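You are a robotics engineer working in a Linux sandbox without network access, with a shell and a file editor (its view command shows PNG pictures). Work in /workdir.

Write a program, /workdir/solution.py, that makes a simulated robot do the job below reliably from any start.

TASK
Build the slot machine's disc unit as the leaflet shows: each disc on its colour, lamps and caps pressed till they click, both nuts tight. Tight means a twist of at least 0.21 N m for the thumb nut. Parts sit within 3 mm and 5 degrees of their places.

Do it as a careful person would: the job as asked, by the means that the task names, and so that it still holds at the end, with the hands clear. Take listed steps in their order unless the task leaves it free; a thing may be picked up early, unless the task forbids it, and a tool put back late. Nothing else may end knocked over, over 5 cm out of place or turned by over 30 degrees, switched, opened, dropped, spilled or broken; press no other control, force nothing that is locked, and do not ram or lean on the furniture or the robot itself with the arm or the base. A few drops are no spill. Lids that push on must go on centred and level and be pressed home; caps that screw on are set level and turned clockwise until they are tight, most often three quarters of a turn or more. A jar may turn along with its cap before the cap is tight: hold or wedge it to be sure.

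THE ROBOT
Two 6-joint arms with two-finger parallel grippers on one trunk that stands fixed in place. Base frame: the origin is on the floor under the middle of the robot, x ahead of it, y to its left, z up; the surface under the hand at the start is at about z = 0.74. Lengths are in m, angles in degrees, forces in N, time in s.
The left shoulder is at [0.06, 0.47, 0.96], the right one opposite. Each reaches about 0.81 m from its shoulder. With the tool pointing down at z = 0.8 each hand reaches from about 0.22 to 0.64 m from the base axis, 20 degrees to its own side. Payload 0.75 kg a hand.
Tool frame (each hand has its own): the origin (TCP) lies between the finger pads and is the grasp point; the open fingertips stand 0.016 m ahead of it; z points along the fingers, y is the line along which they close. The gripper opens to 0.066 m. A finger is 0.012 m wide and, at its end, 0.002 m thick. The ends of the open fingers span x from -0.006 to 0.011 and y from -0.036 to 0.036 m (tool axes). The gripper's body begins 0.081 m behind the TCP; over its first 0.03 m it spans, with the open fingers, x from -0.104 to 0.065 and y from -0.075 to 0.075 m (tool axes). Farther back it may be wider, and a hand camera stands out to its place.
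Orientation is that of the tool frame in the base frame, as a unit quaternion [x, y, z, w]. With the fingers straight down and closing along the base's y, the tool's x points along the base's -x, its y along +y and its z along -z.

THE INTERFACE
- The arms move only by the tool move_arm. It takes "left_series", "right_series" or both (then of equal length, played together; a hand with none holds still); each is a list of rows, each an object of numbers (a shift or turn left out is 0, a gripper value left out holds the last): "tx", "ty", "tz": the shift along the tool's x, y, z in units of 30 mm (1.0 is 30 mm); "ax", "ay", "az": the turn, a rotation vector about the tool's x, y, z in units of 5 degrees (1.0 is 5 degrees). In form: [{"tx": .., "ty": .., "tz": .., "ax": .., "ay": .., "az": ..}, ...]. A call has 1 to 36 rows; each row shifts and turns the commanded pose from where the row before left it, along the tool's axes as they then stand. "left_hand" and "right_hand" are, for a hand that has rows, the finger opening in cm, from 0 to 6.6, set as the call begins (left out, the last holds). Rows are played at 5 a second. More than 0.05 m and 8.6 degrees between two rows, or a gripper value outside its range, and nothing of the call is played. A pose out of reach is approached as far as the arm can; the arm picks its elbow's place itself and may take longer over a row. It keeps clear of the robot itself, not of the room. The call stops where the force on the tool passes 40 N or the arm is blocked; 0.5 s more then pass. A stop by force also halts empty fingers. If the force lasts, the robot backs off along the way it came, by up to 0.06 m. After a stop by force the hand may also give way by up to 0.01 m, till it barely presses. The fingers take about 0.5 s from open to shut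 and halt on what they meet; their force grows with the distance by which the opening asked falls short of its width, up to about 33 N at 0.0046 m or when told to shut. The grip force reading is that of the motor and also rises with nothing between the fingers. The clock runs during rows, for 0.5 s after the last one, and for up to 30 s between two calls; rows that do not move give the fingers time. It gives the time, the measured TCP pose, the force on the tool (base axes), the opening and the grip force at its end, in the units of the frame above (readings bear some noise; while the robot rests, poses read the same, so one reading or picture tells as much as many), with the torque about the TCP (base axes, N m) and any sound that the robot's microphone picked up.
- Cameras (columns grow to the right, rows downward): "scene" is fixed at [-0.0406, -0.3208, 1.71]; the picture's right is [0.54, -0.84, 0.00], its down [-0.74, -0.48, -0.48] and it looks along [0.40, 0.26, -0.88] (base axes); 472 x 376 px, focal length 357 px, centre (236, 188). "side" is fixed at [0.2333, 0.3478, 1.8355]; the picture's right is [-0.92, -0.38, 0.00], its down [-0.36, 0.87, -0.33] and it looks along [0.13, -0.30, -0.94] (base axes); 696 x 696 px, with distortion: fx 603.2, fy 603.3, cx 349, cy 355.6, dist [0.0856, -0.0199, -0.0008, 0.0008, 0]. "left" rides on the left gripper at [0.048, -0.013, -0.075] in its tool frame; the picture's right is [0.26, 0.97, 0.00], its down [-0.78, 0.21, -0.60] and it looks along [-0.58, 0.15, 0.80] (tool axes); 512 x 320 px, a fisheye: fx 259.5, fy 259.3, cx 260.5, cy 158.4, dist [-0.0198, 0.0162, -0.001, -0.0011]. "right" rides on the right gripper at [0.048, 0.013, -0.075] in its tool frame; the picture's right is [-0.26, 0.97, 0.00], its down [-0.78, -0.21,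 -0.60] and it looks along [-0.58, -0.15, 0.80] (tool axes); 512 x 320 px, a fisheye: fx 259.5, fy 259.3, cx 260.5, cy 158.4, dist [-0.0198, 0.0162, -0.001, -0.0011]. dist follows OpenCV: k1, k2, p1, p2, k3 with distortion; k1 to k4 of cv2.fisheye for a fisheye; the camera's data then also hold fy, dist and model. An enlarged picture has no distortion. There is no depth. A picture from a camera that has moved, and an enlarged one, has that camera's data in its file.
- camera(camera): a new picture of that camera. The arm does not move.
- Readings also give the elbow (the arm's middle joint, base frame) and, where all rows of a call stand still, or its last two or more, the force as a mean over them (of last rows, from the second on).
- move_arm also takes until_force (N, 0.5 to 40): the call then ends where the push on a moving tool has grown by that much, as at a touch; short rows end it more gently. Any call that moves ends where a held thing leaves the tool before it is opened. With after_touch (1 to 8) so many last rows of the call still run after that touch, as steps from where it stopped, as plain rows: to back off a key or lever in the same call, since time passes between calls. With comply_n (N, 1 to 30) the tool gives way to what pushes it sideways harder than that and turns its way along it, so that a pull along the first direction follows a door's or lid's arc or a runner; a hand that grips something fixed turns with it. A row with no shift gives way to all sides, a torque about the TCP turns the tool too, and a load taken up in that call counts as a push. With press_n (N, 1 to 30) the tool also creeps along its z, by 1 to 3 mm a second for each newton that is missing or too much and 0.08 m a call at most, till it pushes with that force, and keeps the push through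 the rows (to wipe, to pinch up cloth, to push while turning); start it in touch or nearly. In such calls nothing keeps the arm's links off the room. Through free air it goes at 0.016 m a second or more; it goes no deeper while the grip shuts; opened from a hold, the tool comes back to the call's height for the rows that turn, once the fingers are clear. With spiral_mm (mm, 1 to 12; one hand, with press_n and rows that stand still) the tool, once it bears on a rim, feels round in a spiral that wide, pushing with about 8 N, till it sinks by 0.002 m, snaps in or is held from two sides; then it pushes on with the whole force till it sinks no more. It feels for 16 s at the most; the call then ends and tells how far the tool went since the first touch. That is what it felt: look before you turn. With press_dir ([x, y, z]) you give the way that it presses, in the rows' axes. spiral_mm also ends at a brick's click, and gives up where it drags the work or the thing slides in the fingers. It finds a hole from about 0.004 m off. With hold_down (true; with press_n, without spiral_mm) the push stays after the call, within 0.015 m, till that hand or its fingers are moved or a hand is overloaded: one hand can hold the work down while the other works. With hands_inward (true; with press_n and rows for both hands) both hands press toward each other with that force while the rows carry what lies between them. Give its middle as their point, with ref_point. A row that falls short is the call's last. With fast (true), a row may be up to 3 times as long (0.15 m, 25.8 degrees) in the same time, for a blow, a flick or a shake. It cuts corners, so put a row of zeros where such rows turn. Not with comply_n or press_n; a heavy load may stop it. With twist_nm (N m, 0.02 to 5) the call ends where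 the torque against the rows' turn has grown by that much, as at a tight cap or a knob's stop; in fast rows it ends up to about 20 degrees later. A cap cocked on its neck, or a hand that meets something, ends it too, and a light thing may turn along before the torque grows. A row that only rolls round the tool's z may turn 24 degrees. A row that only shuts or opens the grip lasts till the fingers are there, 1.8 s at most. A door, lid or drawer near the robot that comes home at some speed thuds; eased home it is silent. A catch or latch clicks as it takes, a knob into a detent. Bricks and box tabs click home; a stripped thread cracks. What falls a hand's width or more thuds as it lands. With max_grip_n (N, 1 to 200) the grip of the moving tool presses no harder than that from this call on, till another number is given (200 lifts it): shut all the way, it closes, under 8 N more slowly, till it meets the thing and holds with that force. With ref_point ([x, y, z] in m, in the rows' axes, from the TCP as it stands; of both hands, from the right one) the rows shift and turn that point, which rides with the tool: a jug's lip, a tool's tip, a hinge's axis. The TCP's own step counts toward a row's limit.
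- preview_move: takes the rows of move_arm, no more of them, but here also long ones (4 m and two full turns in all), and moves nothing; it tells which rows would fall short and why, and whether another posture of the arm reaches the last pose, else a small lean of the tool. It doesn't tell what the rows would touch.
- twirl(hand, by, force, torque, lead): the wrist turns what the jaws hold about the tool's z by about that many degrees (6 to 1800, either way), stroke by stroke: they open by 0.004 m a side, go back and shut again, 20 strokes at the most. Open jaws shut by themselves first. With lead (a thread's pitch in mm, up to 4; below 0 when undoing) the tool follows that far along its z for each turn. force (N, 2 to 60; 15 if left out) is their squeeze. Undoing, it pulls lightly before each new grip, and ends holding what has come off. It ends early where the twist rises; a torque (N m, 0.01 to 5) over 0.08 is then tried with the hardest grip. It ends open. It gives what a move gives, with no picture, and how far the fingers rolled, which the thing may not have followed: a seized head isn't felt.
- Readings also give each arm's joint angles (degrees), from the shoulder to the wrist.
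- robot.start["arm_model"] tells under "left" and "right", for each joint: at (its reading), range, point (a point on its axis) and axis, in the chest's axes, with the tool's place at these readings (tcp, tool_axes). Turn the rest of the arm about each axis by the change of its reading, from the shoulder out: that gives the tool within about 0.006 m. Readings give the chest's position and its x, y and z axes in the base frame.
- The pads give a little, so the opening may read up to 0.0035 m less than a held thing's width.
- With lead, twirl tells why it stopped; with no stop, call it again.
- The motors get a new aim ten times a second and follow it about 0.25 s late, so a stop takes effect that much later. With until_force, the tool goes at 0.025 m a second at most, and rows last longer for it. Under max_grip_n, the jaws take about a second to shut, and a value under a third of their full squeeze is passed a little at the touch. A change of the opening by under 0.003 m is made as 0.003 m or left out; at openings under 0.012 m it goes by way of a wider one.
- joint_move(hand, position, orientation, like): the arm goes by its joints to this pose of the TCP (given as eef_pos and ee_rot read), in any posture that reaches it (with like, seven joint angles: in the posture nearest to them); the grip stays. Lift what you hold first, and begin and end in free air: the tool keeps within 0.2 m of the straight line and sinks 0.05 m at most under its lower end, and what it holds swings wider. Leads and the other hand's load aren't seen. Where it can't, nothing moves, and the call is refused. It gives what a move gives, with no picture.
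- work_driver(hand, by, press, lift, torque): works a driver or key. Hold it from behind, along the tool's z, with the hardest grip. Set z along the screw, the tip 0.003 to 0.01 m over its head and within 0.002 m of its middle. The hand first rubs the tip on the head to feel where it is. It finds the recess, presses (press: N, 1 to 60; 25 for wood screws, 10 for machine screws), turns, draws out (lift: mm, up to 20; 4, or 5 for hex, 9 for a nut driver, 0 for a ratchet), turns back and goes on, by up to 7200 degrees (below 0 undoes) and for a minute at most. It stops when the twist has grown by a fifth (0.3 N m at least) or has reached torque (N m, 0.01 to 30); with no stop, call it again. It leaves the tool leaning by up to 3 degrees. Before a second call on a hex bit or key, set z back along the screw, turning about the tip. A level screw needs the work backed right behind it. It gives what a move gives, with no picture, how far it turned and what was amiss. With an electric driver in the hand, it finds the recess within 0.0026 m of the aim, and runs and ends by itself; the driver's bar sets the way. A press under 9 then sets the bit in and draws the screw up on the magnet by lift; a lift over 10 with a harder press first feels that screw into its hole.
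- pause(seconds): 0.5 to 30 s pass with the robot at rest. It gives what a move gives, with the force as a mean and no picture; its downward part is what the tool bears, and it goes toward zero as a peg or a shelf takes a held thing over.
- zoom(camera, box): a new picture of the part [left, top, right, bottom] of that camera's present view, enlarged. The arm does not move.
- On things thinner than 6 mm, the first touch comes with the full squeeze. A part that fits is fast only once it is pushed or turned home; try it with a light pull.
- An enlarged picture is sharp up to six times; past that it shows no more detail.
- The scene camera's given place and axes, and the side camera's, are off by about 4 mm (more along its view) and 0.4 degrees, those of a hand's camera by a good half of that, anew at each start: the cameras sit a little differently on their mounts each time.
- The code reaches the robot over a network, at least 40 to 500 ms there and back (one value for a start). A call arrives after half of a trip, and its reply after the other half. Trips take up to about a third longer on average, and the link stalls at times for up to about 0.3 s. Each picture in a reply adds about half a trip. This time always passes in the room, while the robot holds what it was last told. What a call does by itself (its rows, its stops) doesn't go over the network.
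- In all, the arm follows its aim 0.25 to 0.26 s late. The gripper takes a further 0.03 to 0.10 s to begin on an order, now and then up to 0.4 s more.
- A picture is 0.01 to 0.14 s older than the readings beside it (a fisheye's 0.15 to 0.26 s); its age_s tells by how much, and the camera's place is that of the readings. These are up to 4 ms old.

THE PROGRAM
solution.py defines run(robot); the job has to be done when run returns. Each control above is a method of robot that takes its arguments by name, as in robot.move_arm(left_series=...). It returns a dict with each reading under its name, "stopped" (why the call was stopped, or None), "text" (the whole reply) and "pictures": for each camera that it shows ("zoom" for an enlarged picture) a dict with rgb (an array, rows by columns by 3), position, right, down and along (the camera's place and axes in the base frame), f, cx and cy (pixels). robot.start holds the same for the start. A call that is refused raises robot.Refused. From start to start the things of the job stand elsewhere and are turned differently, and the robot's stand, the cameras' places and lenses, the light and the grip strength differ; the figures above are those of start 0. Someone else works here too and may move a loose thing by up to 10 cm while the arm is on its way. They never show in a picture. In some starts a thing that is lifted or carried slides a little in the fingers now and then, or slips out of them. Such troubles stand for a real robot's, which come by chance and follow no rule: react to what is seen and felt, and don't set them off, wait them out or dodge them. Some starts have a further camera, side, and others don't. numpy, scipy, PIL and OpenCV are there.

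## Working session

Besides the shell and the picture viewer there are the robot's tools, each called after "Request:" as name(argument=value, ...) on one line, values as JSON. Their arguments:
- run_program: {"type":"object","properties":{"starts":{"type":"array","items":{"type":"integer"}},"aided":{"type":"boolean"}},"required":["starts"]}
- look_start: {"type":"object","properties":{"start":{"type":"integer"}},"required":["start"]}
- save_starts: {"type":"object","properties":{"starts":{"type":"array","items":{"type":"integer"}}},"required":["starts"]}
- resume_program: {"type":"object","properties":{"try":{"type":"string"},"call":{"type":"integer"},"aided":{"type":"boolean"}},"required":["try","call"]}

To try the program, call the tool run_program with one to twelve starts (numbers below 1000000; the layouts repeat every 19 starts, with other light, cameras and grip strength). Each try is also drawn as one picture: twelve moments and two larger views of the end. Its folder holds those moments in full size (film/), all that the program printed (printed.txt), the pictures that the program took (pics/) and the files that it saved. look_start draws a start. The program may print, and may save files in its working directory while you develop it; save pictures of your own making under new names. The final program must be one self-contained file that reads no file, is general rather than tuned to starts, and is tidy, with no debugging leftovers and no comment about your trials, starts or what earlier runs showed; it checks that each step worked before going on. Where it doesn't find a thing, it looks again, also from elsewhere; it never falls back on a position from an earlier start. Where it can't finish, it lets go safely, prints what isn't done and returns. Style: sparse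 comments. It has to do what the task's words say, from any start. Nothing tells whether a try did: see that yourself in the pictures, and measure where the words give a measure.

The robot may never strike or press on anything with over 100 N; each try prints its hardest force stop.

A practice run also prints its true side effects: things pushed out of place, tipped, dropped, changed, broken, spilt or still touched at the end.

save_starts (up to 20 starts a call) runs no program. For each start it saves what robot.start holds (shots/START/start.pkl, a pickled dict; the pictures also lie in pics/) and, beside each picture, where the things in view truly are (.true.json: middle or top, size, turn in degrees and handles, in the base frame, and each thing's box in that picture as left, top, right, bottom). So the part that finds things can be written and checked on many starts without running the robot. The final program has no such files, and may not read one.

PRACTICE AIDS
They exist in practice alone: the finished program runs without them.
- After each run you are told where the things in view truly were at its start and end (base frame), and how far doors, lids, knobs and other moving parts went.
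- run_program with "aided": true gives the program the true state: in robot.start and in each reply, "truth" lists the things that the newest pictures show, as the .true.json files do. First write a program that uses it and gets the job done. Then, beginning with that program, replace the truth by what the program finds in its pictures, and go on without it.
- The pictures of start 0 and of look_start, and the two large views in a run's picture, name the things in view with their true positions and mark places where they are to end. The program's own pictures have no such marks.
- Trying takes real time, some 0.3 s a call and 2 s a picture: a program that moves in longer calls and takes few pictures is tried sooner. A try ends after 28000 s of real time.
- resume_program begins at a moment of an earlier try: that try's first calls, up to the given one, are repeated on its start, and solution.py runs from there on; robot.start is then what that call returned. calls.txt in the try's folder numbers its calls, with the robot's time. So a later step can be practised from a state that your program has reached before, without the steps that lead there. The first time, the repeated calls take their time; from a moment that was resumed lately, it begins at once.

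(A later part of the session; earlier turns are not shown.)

View /tmp/a.png

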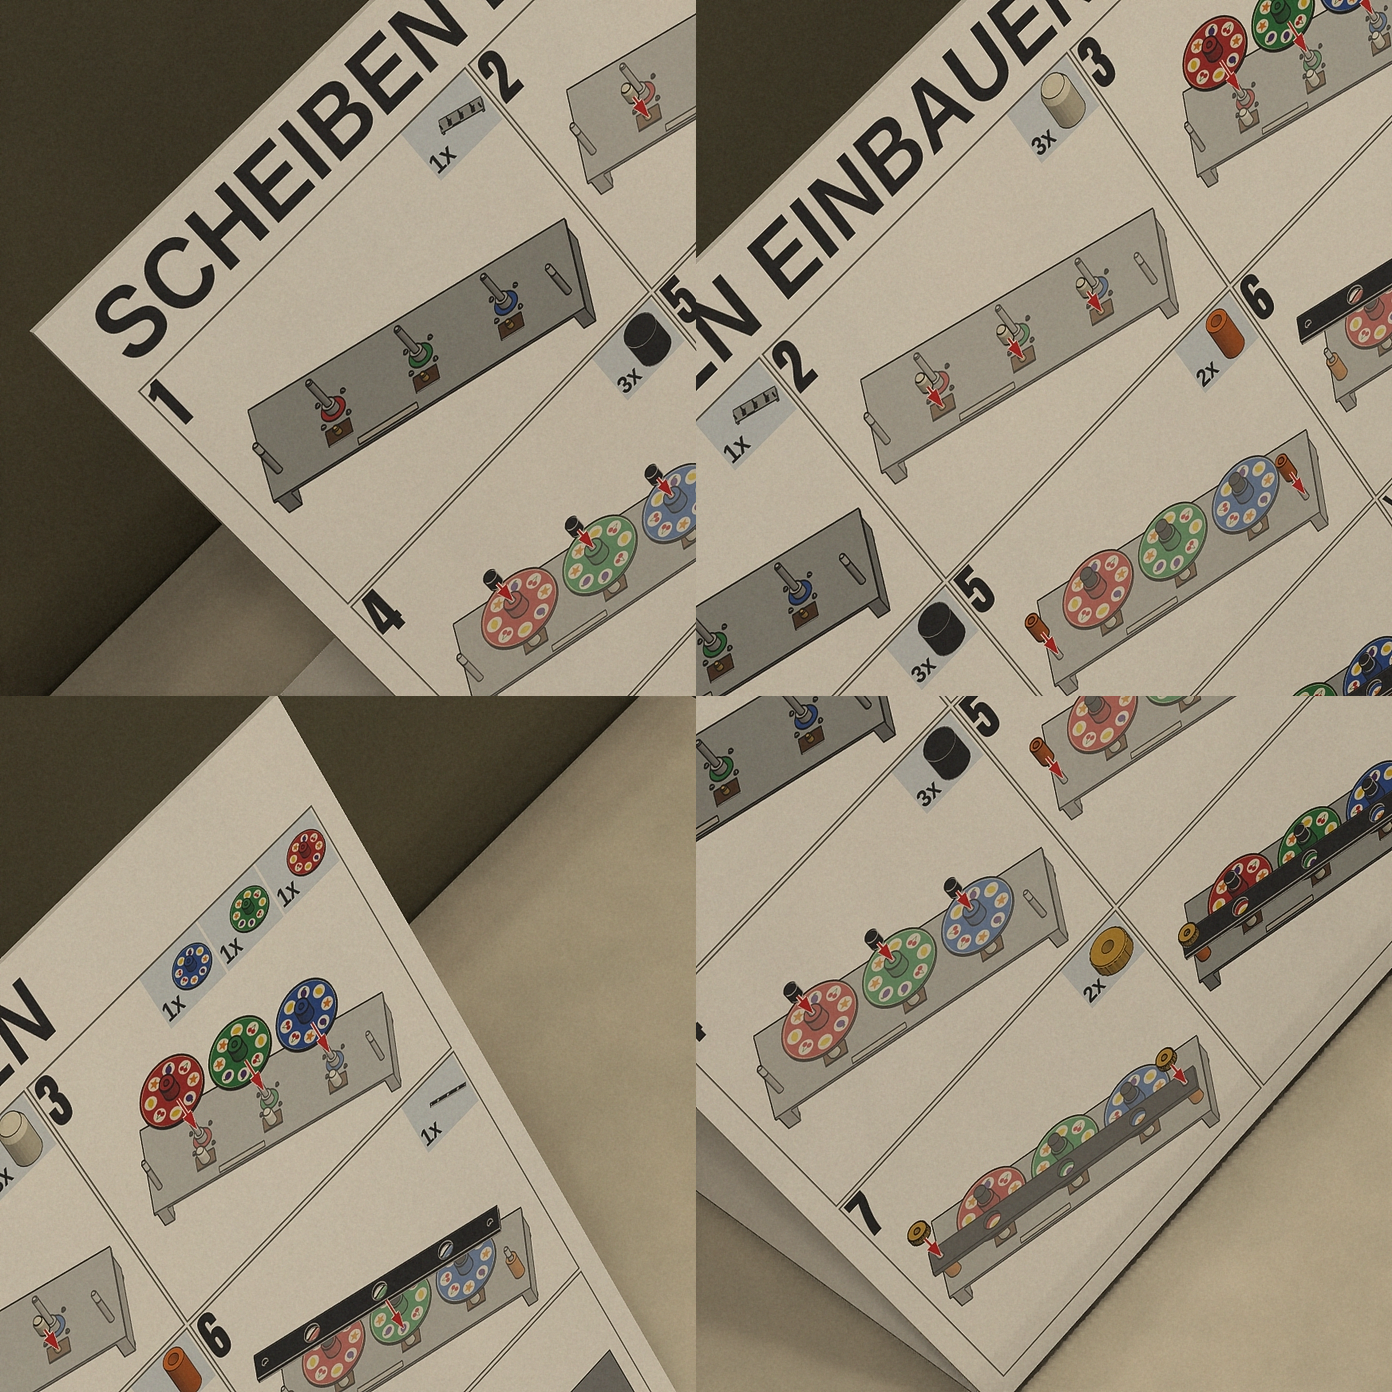

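View /tmp/b.png

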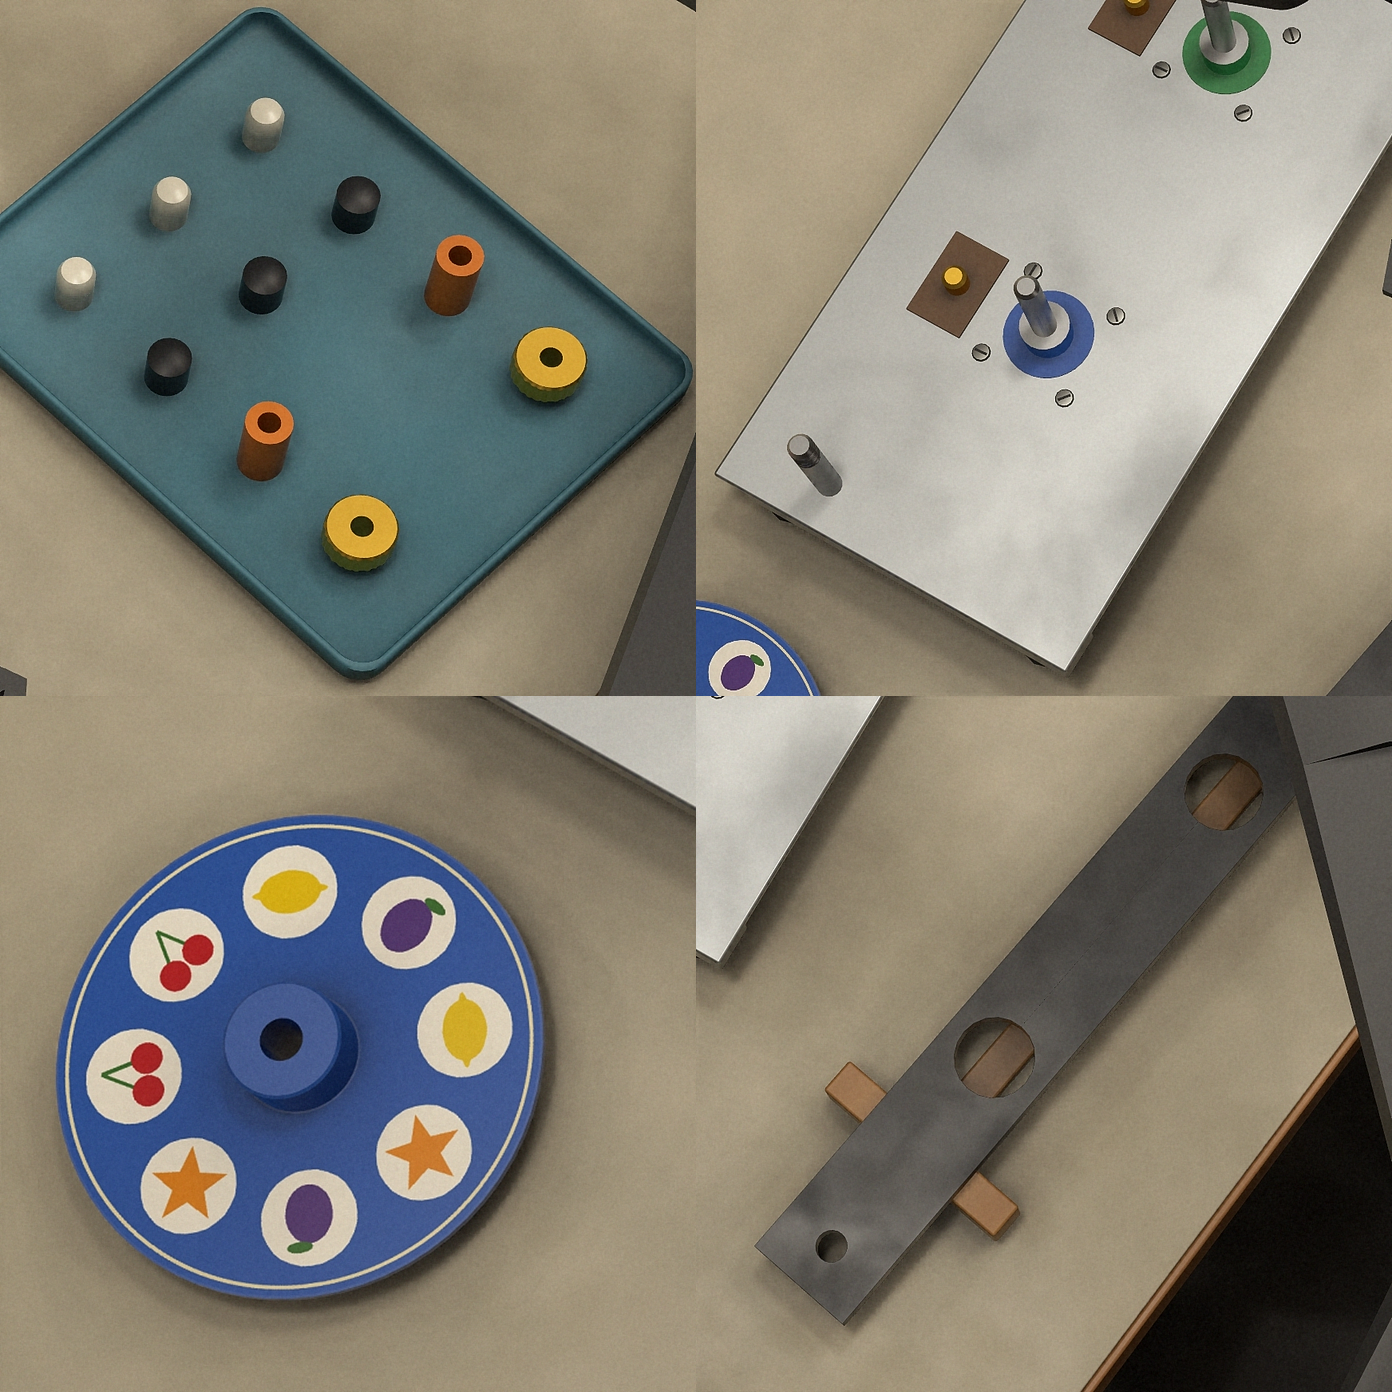

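View /workdir/runs/002_start0/leaf5.png

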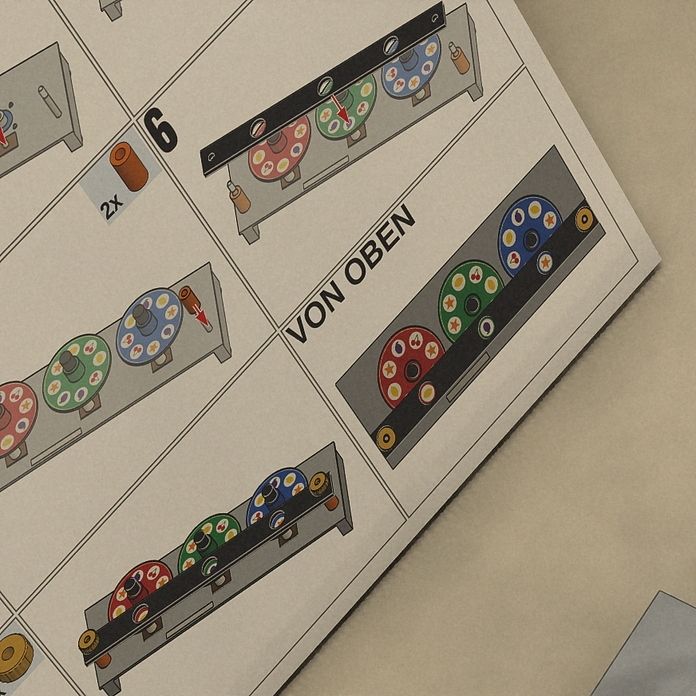

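View /workdir/runs/002_start0/lchas.png

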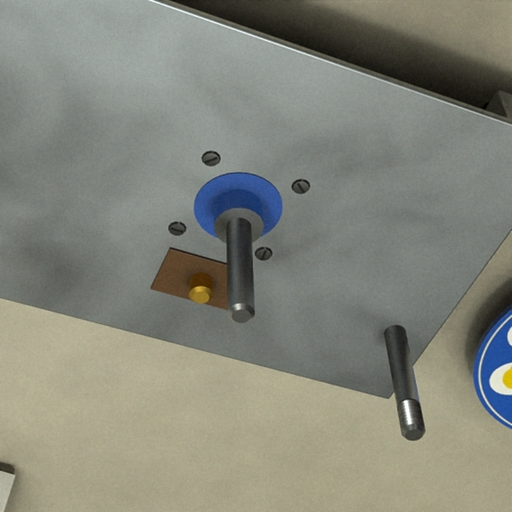

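```bash
cd /workdir; mkdir -p tools; cat > tools/common.py <<'E'
import json,pickle,glob,numpy as np,cv2
def truth(s):
    seen=[]
    for f in sorted(glob.glob(f'/workdir/shots/{s}/pics/*.true.json')):
        for t in json.load(open(f))['things']:
            if not any(u['name']==t['name'] and np.allclose(u['centre'],t['centre'],atol=.002) for u in seen): seen.append(t)
    return seen
def start(s): return pickle.load(open(f'/workdir/shots/{s}/start.pkl','rb'))
def grid(ims,n,size=None):
    ims=[cv2.resize(i,size,interpolation=cv2.INTER_AREA) if size else i for i in ims]
    h=max(i.shape[0] for i in ims); w=max(i.shape[1] for i in ims)
    ims=[np.pad(i,((0,h-i.shape[0]),(0,w-i.shape[1]),(0,0))) for i in ims]
    while len(ims)%n: ims.append(np.zeros_like(ims[0]))
    return np.vstack([np.hstack(ims[i:i+n]) for i in range(0,len(ims),n)])
E
cd tools; python3 -c "
from common import *
for s in range(19):
    T=truth(s); S=start(s)
    print(s, list(S['pictures']), np.round(S['pictures']['scene']['position'],2), S['pictures']['scene']['f'], S['pictures']['scene']['rgb'].shape, 'L',S['left_eef_pos'],'R',S['right_eef_pos'])
    by={}
    for t in T: by.setdefault(t['name'],[]).append(t)
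    print('    '+'; '.join(n+' '+' '.join('(%.2f,%.2f)'%tuple(t['centre'][:2]) for t in v)+(' y%d'%v[0]['yaw'] if len(v)==1 else '') for n,v in by.items() if n!='wooden rest'))
    print('    ',set((t['name'][:3],tuple(t['size']),t['foot_top_z'][0]) for t in T) - set((t['name'][:3],tuple(t['size']),t['foot_top_z'][0]) for t in truth(0)))
ims=[start(s)['pictures']['scene']['rgb'][...,::-1] for s in range(19)]
cv2.imwrite('/tmp/a.png',grid(ims[:12],4));cv2.imwrite('/tmp/b.png',grid(ims[12:],4))
"
```

```text
0 ['scene', 'right', 'left', 'side'] [-0.04 -0.32  1.71] 357.2 (376, 472, 3) L [0.3462, 0.0633, 0.9655] R [0.3761, -0.3319, 1.0339]
    disc chassis (0.50,-0.00) y83; fruit disc (0.73,0.38) (0.43,0.38) (0.57,0.27); window bar (0.34,0.09) y-107; spacer (0.32,-0.28) (0.28,-0.38); lamp (0.42,-0.32) (0.40,-0.37) (0.37,-0.42); hub cap (0.37,-0.30) (0.35,-0.35) (0.33,-0.40); thumb nut (0.28,-0.26) (0.24,-0.36)
     set()
1 ['scene', 'right', 'left', 'side'] [ 0.14 -0.85  1.71] 516.5 (376, 472, 3) L [0.3409, 0.093, 1.0383] R [0.311, -0.733, 1.0597]
    disc chassis (0.46,0.10) y-85; fruit disc (0.39,0.53) (0.45,0.39) (0.67,0.40); window bar (0.29,0.17) y-77; spacer (0.52,-0.18) (0.51,-0.28); lamp (0.61,-0.19) (0.61,-0.24) (0.61,-0.29); hub cap (0.56,-0.18) (0.56,-0.23) (0.56,-0.28); thumb nut (0.47,-0.17) (0.46,-0.28)
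     set()
2 ['scene', 'right', 'left', 'side'] [ 0.18 -0.48  1.73] 384.3 (376, 472, 3) L [0.3455, 0.0695, 0.9652] R [0.3631, -0.2066, 1.0179]
    disc chassis (0.46,0.06) y-97; fruit disc (0.32,0.53) (0.29,0.36) (0.53,0.41); window bar (0.26,0.02) y-75; spacer (0.48,-0.30) (0.54,-0.38); lamp (0.56,-0.24) (0.59,-0.28) (0.62,-0.32); hub cap (0.52,-0.27) (0.55,-0.31) (0.58,-0.35); thumb nut (0.44,-0.33) (0.50,-0.41)
     set()
3 ['scene', 'right', 'left', 'side'] [-0.1  -0.26  1.64] 364.0 (376, 472, 3) L [0.3925, 0.1416, 0.9653] R [0.349, -0.2303, 1.0668]
    disc chassis (0.48,0.11) y-110; fruit disc (0.56,0.57) (0.47,0.41) (0.71,0.34); window bar (0.30,0.12) y-101; spacer (0.31,-0.18) (0.31,-0.28); lamp (0.41,-0.19) (0.41,-0.24) (0.41,-0.29); hub cap (0.36,-0.18) (0.36,-0.23) (0.36,-0.29); thumb nut (0.26,-0.18) (0.26,-0.28)
     set()
4 ['scene', 'right', 'left', 'side'] [-0.01 -0.68  1.99] 479.4 (376, 472, 3) L [0.348, 0.0512, 0.9643] R [0.3449, -0.342, 1.0809]
    disc chassis (0.49,-0.02) y-96; fruit disc (0.42,0.40) (0.37,0.26) (0.62,0.39); window bar (0.30,-0.04) y-101; spacer (0.41,-0.34) (0.38,-0.44); lamp (0.50,-0.37) (0.49,-0.42) (0.47,-0.47); hub cap (0.45,-0.36) (0.44,-0.41) (0.42,-0.46); thumb nut (0.36,-0.33) (0.33,-0.43)
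     set()
5 ['scene', 'right', 'left', 'side'] [-0.32 -0.31  1.42] 413.8 (376, 472, 3) L [0.3389, 0.1018, 1.041] R [0.4031, -0.2275, 1.0139]
    disc chassis (0.41,0.05) y-100; fruit disc (0.36,0.48) (0.46,0.38) (0.65,0.37); window bar (0.26,0.04) y-107; spacer (0.42,-0.25) (0.42,-0.35); lamp (0.52,-0.24) (0.52,-0.30) (0.52,-0.35); hub cap (0.47,-0.24) (0.47,-0.30) (0.47,-0.35); thumb nut (0.37,-0.25) (0.37,-0.35); parts tray (0.44,-0.30) y-89
     {('par', (0.19, 0.235, 0.012), 0.74)}
6 ['scene', 'right', 'left', 'side'] [ 0.16 -0.61  1.7 ] 329.3 (376, 472, 3) L [0.2881, 0.0112, 1.035] R [0.4298, -0.3441, 0.9921]
    disc chassis (0.47,-0.06) y-83; fruit disc (0.25,0.37) (0.27,0.22) (0.55,0.36); window bar (0.31,-0.11) y-77; spacer (0.50,-0.36) (0.50,-0.47); lamp (0.60,-0.36) (0.60,-0.41) (0.60,-0.47); hub cap (0.55,-0.36) (0.55,-0.41) (0.55,-0.47); thumb nut (0.45,-0.36) (0.45,-0.47); parts tray (0.53,-0.41) y-90
     {('par', (0.19, 0.235, 0.012), 0.74)}
7 ['scene', 'right', 'left', 'side'] [-0.23 -0.44  1.46] 492.1 (376, 472, 3) L [0.3407, 0.0938, 1.0214] R [0.4566, -0.3344, 1.0226]
    disc chassis (0.49,0.05) y-98; fruit disc (0.54,0.52) (0.46,0.36) (0.67,0.35); window bar (0.29,0.04) y-101; spacer (0.39,-0.28) (0.37,-0.38); lamp (0.49,-0.30) (0.47,-0.35) (0.46,-0.41); hub cap (0.44,-0.29) (0.43,-0.34) (0.41,-0.39); thumb nut (0.34,-0.27) (0.32,-0.37); parts tray (0.40,-0.34) y-103
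     {('par', (0.19, 0.235, 0.012), 0.74)}
8 ['scene', 'right', 'left', 'side'] [ 0.02 -0.32  1.68] 345.1 (376, 472, 3) L [0.3468, 0.0601, 0.9653] R [0.3815, -0.2891, 1.0856]
    disc chassis (0.53,0.07) y73; fruit disc (0.52,0.45) (0.39,0.34) (0.66,0.38); window bar (0.36,0.05) y-100; spacer (0.37,-0.25) (0.34,-0.35); lamp (0.47,-0.28) (0.45,-0.33) (0.43,-0.38); hub cap (0.42,-0.27) (0.40,-0.31) (0.39,-0.36); thumb nut (0.33,-0.23) (0.29,-0.33)
     set()
9 ['scene', 'right', 'left', 'side'] [ 0.75 -0.55  1.63] 397.4 (376, 472, 3) L [0.3476, 0.0607, 1.0208] R [0.3279, -0.2593, 1.0596]
    disc chassis (0.47,0.02) y-98; fruit disc (0.30,0.46) (0.37,0.31) (0.61,0.34); window bar (0.30,0.04) y-96; spacer (0.44,-0.28) (0.43,-0.38); lamp (0.54,-0.29) (0.54,-0.34) (0.54,-0.39); hub cap (0.49,-0.28) (0.49,-0.34) (0.48,-0.39); thumb nut (0.39,-0.28) (0.39,-0.38)
     set()
10 ['scene', 'right', 'left', 'side'] [ 0.69 -0.7   1.56] 405.9 (376, 472, 3) L [0.2847, -0.0373, 0.9649] R [0.3357, -0.384, 0.99]
    disc chassis (0.41,-0.10) y-96; fruit disc (0.34,0.41) (0.35,0.27) (0.61,0.16); window bar (0.25,-0.07) y-92; spacer (0.34,-0.37) (0.32,-0.47); lamp (0.44,-0.39) (0.43,-0.44) (0.42,-0.49); hub cap (0.39,-0.38) (0.38,-0.43) (0.37,-0.48); thumb nut (0.29,-0.36) (0.27,-0.46)
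     set()
11 ['scene', 'right', 'left', 'side'] [ 0.09 -0.67  2.  ] 516.5 (376, 472, 3) L [0.2862, 0.0398, 1.0487] R [0.3336, -0.3062, 1.0768]
    disc chassis (0.50,0.00) y-95; fruit disc (0.32,0.47) (0.28,0.23) (0.54,0.34); window bar (0.28,-0.05) y-80; spacer (0.54,-0.30) (0.52,-0.40); lamp (0.64,-0.32) (0.62,-0.37) (0.61,-0.42); hub cap (0.59,-0.31) (0.58,-0.36) (0.57,-0.41); thumb nut (0.49,-0.29) (0.47,-0.39)
     set()
12 ['scene', 'right', 'left', 'side'] [ 0.59 -0.8   1.49] 456.5 (376, 472, 3) L [0.3519, -0.0027, 0.9637] R [0.3249, -0.3861, 1.0298]
    disc chassis (0.42,-0.03) y-94; fruit disc (0.52,0.48) (0.46,0.34) (0.68,0.27); window bar (0.26,0.01) y-106; spacer (0.28,-0.32) (0.25,-0.42); lamp (0.37,-0.34) (0.36,-0.39) (0.35,-0.45); hub cap (0.32,-0.33) (0.31,-0.38) (0.30,-0.43); thumb nut (0.23,-0.31) (0.20,-0.41)
     set()
13 ['scene', 'right', 'left', 'side'] [ 0.02 -0.38  1.75] 330.4 (376, 472, 3) L [0.3511, -0.0057, 0.9631] R [0.3697, -0.4109, 1.01]
    disc chassis (0.49,-0.04) y-91; fruit disc (0.59,0.46) (0.52,0.30) (0.69,0.25); window bar (0.34,-0.01) y-95; spacer (0.33,-0.33) (0.31,-0.43); lamp (0.43,-0.34) (0.42,-0.40) (0.41,-0.45); hub cap (0.38,-0.34) (0.37,-0.39) (0.36,-0.44); thumb nut (0.28,-0.32) (0.26,-0.42)
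     set()
14 ['scene', 'right', 'left', 'side'] [ 0.73 -0.67  1.42] 429.4 (376, 472, 3) L [0.2838, 0.057, 1.0623] R [0.3415, -0.2411, 1.0653]
    disc chassis (0.36,0.06) y-84; fruit disc (0.43,0.50) (0.25,0.41) (0.51,0.38); window bar (0.22,0.12) y-90; spacer (0.36,-0.28) (0.43,-0.36); lamp (0.44,-0.22) (0.47,-0.26) (0.50,-0.30); hub cap (0.40,-0.25) (0.43,-0.29) (0.47,-0.33); thumb nut (0.32,-0.32) (0.39,-0.40)
     set()
15 ['scene', 'right', 'left', 'side'] [-0.08  0.91  1.71] 516.5 (376, 472, 3) L [0.2875, -0.0158, 1.0326] R [0.3749, -0.3924, 0.9987]
    disc chassis (0.40,-0.07) y-98; fruit disc (0.59,0.32) (0.40,0.24) (0.61,0.18); window bar (0.25,-0.04) y-102; spacer (0.25,-0.32) (0.25,-0.43); lamp (0.35,-0.33) (0.35,-0.38) (0.35,-0.43); hub cap (0.30,-0.32) (0.30,-0.38) (0.30,-0.43); thumb nut (0.20,-0.32) (0.20,-0.42); parts tray (0.27,-0.38) y-92
     {('par', (0.19, 0.235, 0.012), 0.74)}
16 ['scene', 'right', 'left', 'side'] [ 0.74 -0.48  1.61] 394.8 (376, 472, 3) L [0.3367, 0.107, 1.0287] R [0.3099, -0.1701, 1.0829]
    disc chassis (0.47,0.08) y-90; fruit disc (0.35,0.51) (0.38,0.37) (0.60,0.44); window bar (0.32,0.08) y-92; spacer (0.41,-0.21) (0.38,-0.31); lamp (0.51,-0.25) (0.49,-0.29) (0.47,-0.34); hub cap (0.46,-0.23) (0.44,-0.28) (0.42,-0.33); thumb nut (0.36,-0.20) (0.33,-0.30)
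     set()
17 ['scene', 'right', 'left', 'side'] [ 0.09 -0.06  1.86] 433.5 (376, 472, 3) L [0.3458, 0.0672, 0.9644] R [0.3751, -0.3482, 1.0515]
    disc chassis (0.42,0.02) y-100; fruit disc (0.37,0.47) (0.34,0.32) (0.53,0.39); window bar (0.24,0.04) y-90; spacer (0.35,-0.27) (0.33,-0.37); lamp (0.45,-0.29) (0.44,-0.34) (0.42,-0.40); hub cap (0.40,-0.28) (0.39,-0.33) (0.38,-0.38); thumb nut (0.30,-0.26) (0.28,-0.36)
     set()
18 ['scene', 'right', 'left', 'side'] [-0.29  1.03  1.63] 516.5 (376, 472, 3) L [0.3465, 0.0618, 0.9649] R [0.3613, -0.2093, 1.0185]
    disc chassis (0.52,0.05) y-108; fruit disc (0.49,0.53) (0.41,0.37) (0.58,0.37); window bar (0.35,0.08) y-100; spacer (0.34,-0.22) (0.33,-0.33); lamp (0.44,-0.23) (0.44,-0.29) (0.43,-0.34); hub cap (0.39,-0.23) (0.39,-0.28) (0.38,-0.33); thumb nut (0.29,-0.22) (0.28,-0.32)
     set()
```

View /tmp/a.png

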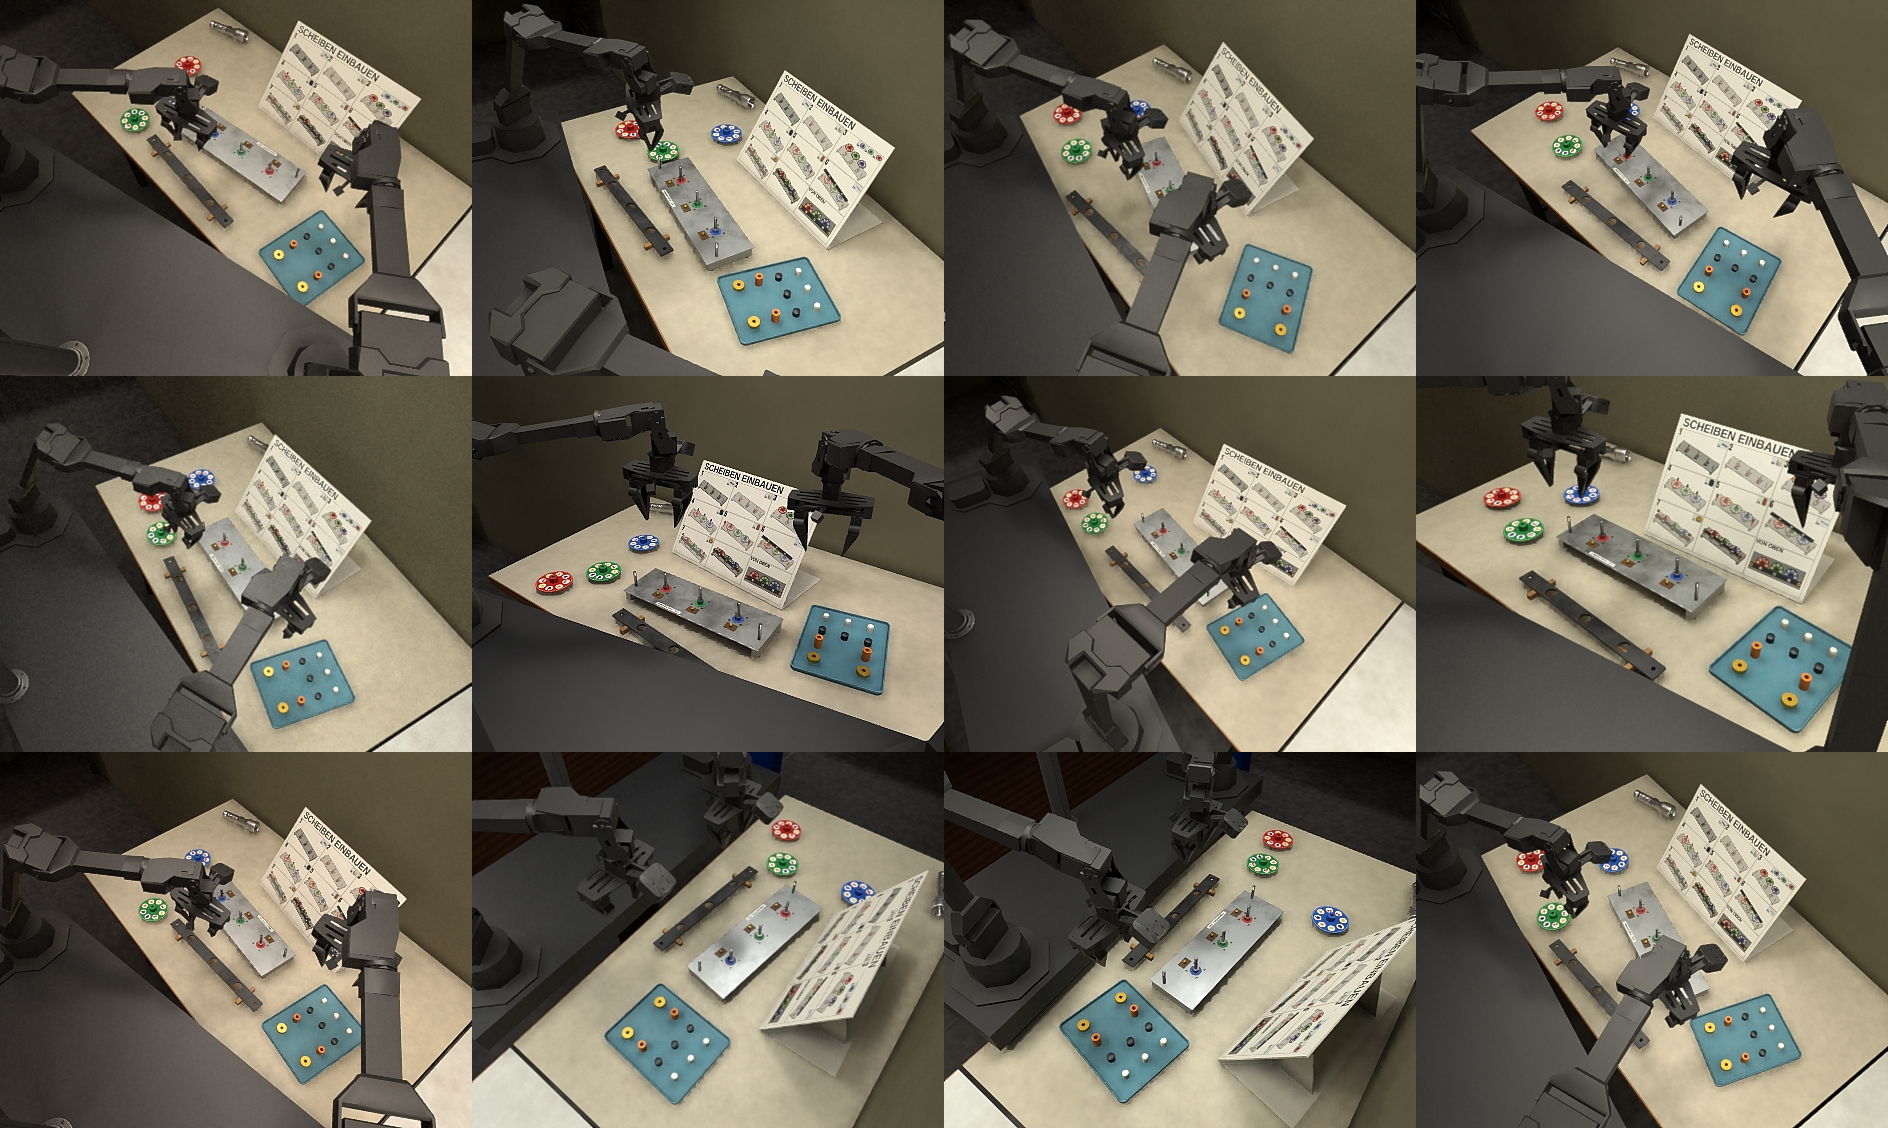

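View /tmp/b.png

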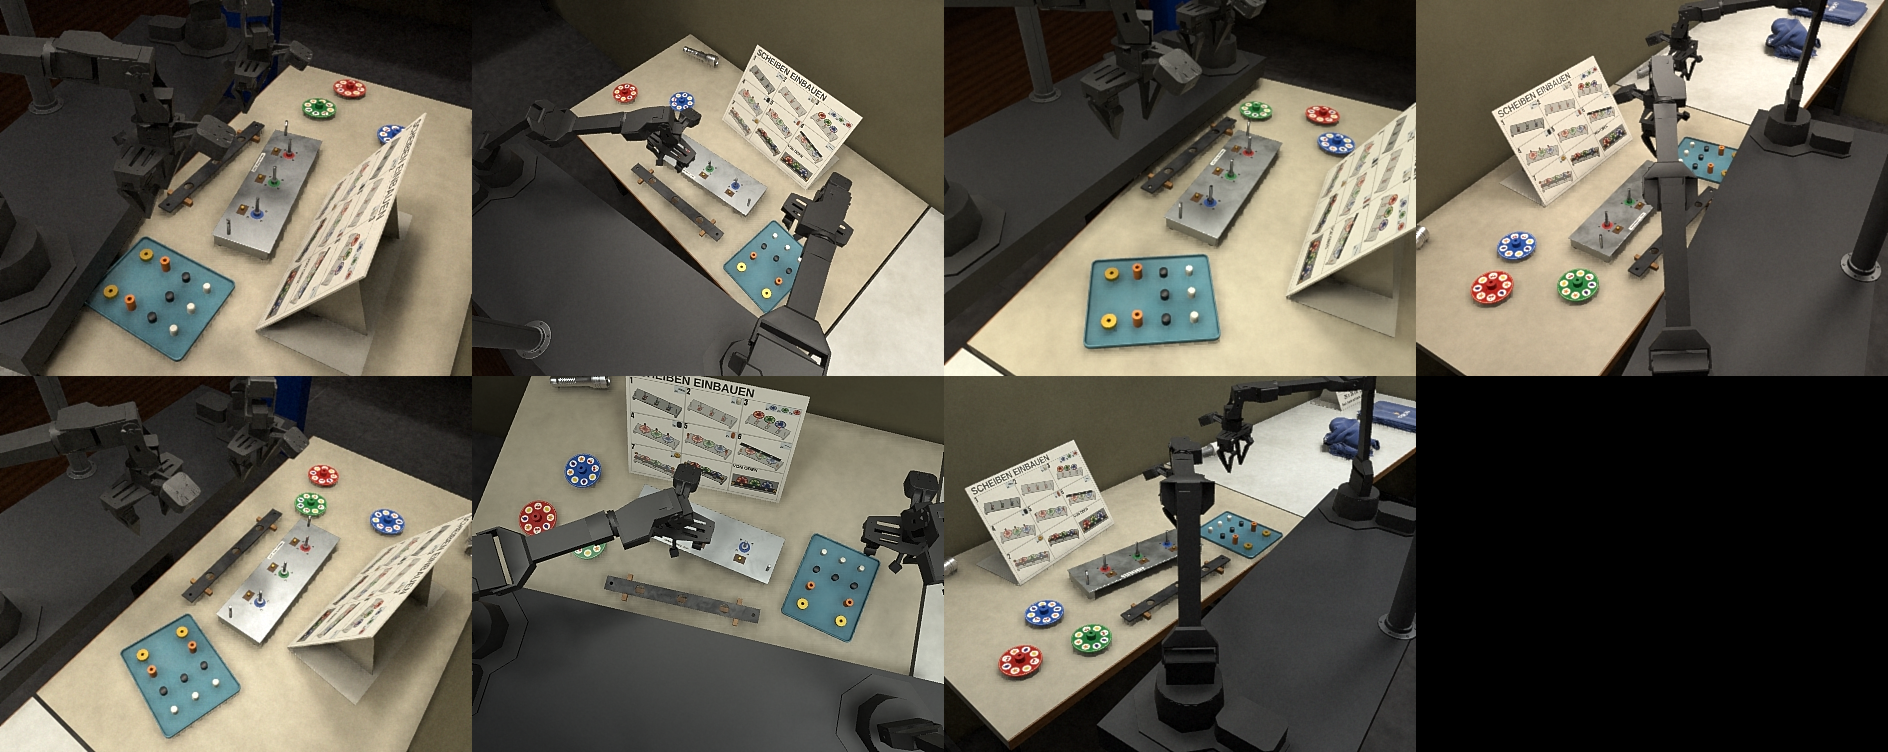

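```bash
cd /workdir
cat > solution.py <<'E'
import numpy as np, cv2, pickle, time
from scipy.spatial.transform import Rotation as Rot
np.set_printoptions(precision=4,suppress=True,linewidth=200)
def run(robot):
    log=[]
    def mv(tag,rows,**k):
        r=robot.move_arm(right_series=rows,**k)
        log.append((tag,rows,{a:b for a,b in r.items() if a!='pictures'}))
        print(tag,r['t'],r['right_eef_pos'],r['right_ee_rot'],r['right_joint angles'],r['right_force'],list(r['pictures']),r['stopped'])
        return r
    r=mv('zero',[{}]); print(r['text']); print([k for k in r])
    mv('zero',[{}])
    mv('down60',[{'tz':1},{'tz':1}])
    mv('zero',[{}])
    mv('zero',[{}]*5)
    for i in range(8): mv('y+1',[{'ty':1/30}])
    for i in range(10): mv('y-1',[{'ty':-1/30}])
    for i in range(6): mv('x-2',[{'tx':-2/30}])
    for i in range(6): mv('z-2',[{'tz':-2/30}])
    r=robot.preview_move(right_series=[{'tx':-10}]); print(r)
    r=robot.joint_move(hand='right',position=[.4,-.3,.9],orientation=[0,1,0,0]); print(r['text'],list(r['pictures']))
    mv('zero',[{}])
    r=robot.pause(seconds=0.5); print(r['text'])
    r=robot.camera(camera='right'); print(r['text'], list(r))
    r=robot.zoom(camera='right',box=[100,0,400,300]); print(r['text'], list(r))
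    r=robot.zoom(camera='right',box=[0,0,512,320]); print(r['text'], {k:(v.shape if k=='rgb' else v) for k,v in r['pictures']['zoom'].items()})
    pickle.dump(log,open('log.pkl','wb'))
E
```

```text
(no output)
```

Request:
run_program(starts=[0])

```text
start 0: the program ran to its end; ended at 39 s after 42 calls; force stops 0; side effects: none; picture: runs/003_start0/film.png
truly, at the start (base frame, m): disc chassis middle [0.503, -0.001, 0.781], turned 83.0 degrees; fruit disc middle [0.73, 0.376, 0.755], turned 157.0 degrees; fruit disc middle [0.429, 0.376, 0.755], turned 133.0 degrees; fruit disc middle [0.568, 0.274, 0.755], turned 166.0 degrees; window bar middle [0.34, 0.092, 0.757], turned -107.0 degrees; spacer middle [0.324, -0.281, 0.758], turned -114.0 degrees; spacer middle [0.282, -0.376, 0.758], turned -114.0 degrees; lamp middle [0.416, -0.322, 0.753], turned -114.0 degrees; hub cap middle [0.37, -0.301, 0.752], turned -114.0 degrees; lamp middle [0.395, -0.369, 0.753], turned -114.0 degrees; hub cap middle [0.349, -0.349, 0.752], turned -114.0 degrees; lamp middle [0.374, -0.417, 0.753], turned -114.0 degrees; hub cap middle [0.328, -0.396, 0.752], turned -114.0 degrees; thumb nut middle [0.279, -0.261, 0.751], turned -114.0 degrees; thumb nut middle [0.237, -0.356, 0.751], turned -114.0 degrees; wooden rest middle [0.34, 0.092, 0.747], turned -107.0 degrees
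truly, at the end (base frame, m): disc chassis middle [0.503, -0.001, 0.781], turned 83.0 degrees; fruit disc middle [0.73, 0.376, 0.755], turned 157.0 degrees; fruit disc middle [0.429, 0.376, 0.755], turned 133.0 degrees; fruit disc middle [0.568, 0.274, 0.755], turned 166.0 degrees; window bar middle [0.34, 0.092, 0.757], turned -107.0 degrees; spacer middle [0.324, -0.281, 0.758], turned -114.0 degrees; spacer middle [0.282, -0.376, 0.758], turned -114.0 degrees; lamp middle [0.416, -0.322, 0.753], turned -114.0 degrees; hub cap middle [0.37, -0.301, 0.752], turned -114.0 degrees; lamp middle [0.395, -0.369, 0.753], turned -114.0 degrees; hub cap middle [0.349, -0.349, 0.752], turned -114.0 degrees; lamp middle [0.374, -0.417, 0.753], turned -114.0 degrees; hub cap middle [0.328, -0.396, 0.752], turned -114.0 degrees; thumb nut middle [0.279, -0.261, 0.751], turned -114.0 degrees; thumb nut middle [0.237, -0.356, 0.751], turned -114.0 degrees; parts tray middle [0.326, -0.339, 0.746], turned -114.0 degrees
0.007, -0.017] [22.8, 1.8, 0.0, 103.0, 0.0, 77.3, 22.5] [-2.0, 0.1, -2.8] [] None
{'stopped': None, 'text': 'right hand would fall short: row 1 (row 1: the arm is stretched; short by 0.087 m and 0.0 degrees; no clear posture reaches the last pose from here)', 'right hand would fall short': 'row 1 (row 1: the arm is stretched; short by 0.087 m and 0.0 degrees; no clear posture reaches the last pose from here)', 'pictures': {}}
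t: 36.1
left_eef_pos: [0.3462, 0.0633, 0.9655]
left_ee_rot: [0.003, 1.0, 0.01, -0.008]
left_force: [0.0, -0.9, 0.7]
left_moment: [0.06, 0.0, -0.01]
left_grip_width: 0.066
left_grasp_force: 0.1
left_joint angles: [54.8, 30.4, 0.0, 64.1, 0.1, 86.9, 54.4]
left_elbow: [0.1769, 0.304, 1.1892]
right_eef_pos: [0.3995, -0.3026, 0.8984]
right_ee_rot: [-0.003, 1.0, -0.003, -0.005]
right_force: [1.6, 0.2, 3.4]
right_moment: [-0.08, 0.03, 0.12]
right_grip_width: 0.066
right_grasp_force: 0.1
right_joint angles: [26.2, 11.4, 0.0, 107.3, 0.1, 62.0, 25.8]
right_elbow: [0.1661, -0.4181, 1.242]
chest position: [0.0001, -0.0001, 0.9601]
chest axes: [[1.0, 0.0, 0.0], [0.0, 1.0, 0.0], [0.0, 0.0, 1.0]] []
zero 37.0 [0.3997, -0.3026, 0.8977] [-0.003, 1.0, -0.003, -0.005] [26.2, 11.5, 0.0, 107.3, 0.1, 61.9, 25.9] [1.0, -0.1, 2.9] [] None
t: 38.3
left_eef_pos: [0.3462, 0.0633, 0.9655]
left_ee_rot: [0.003, 1.0, 0.01, -0.008]
left_force: [0.1, 0.1, 0.6]
left_mean force: [0.74, -0.8, 0.41]
left_moment: [0.05, -0.02, 0.03]
left_grip_width: 0.066
left_grasp_force: 0.1
left_joint angles: [54.8, 30.4, 0.0, 64.1, 0.1, 86.9, 54.4]
left_elbow: [0.1769, 0.304, 1.1892]
right_eef_pos: [0.3997, -0.3026, 0.8977]
right_ee_rot: [-0.003, 1.0, -0.003, -0.005]
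right_force: [0.3, -0.4, 2.4]
right_mean force: [0.46, -0.63, 2.05]
right_moment: [-0.08, 0.08, 0.11]
right_grip_width: 0.066
right_grasp_force: 0.0
right_joint angles: [26.2, 11.5, 0.0, 107.3, 0.1, 61.9, 25.9]
right_elbow: [0.1661, -0.4181, 1.242]
chest position: [0.0001, -0.0001, 0.9601]
chest axes: [[1.0, 0.0, 0.0], [0.0, 1.0, 0.0], [0.0, 0.0, 1.0]]
taken ['stopped', 'text', 'taken', 'pictures']
1.26 times; it has an f, cx and cy of its own ['stopped', 'text', '1.26 times; it has an f, cx and cy of its own', 'pictures']
0.46 times; it has an f, cx and cy of its own {'position': array([ 0.3531, -0.2899,  0.9737]), 'right': array([ 0.2508,  0.968 , -0.0056]), 'down': array([ 0.7837, -0.1996,  0.5882]), 'along': array([ 0.5683, -0.1519, -0.8087]), 'f': 119.4, 'cx': 255.8, 'cy': 255.8, 'age_s': 0.208, 'rgb': (512, 512, 3)}
```

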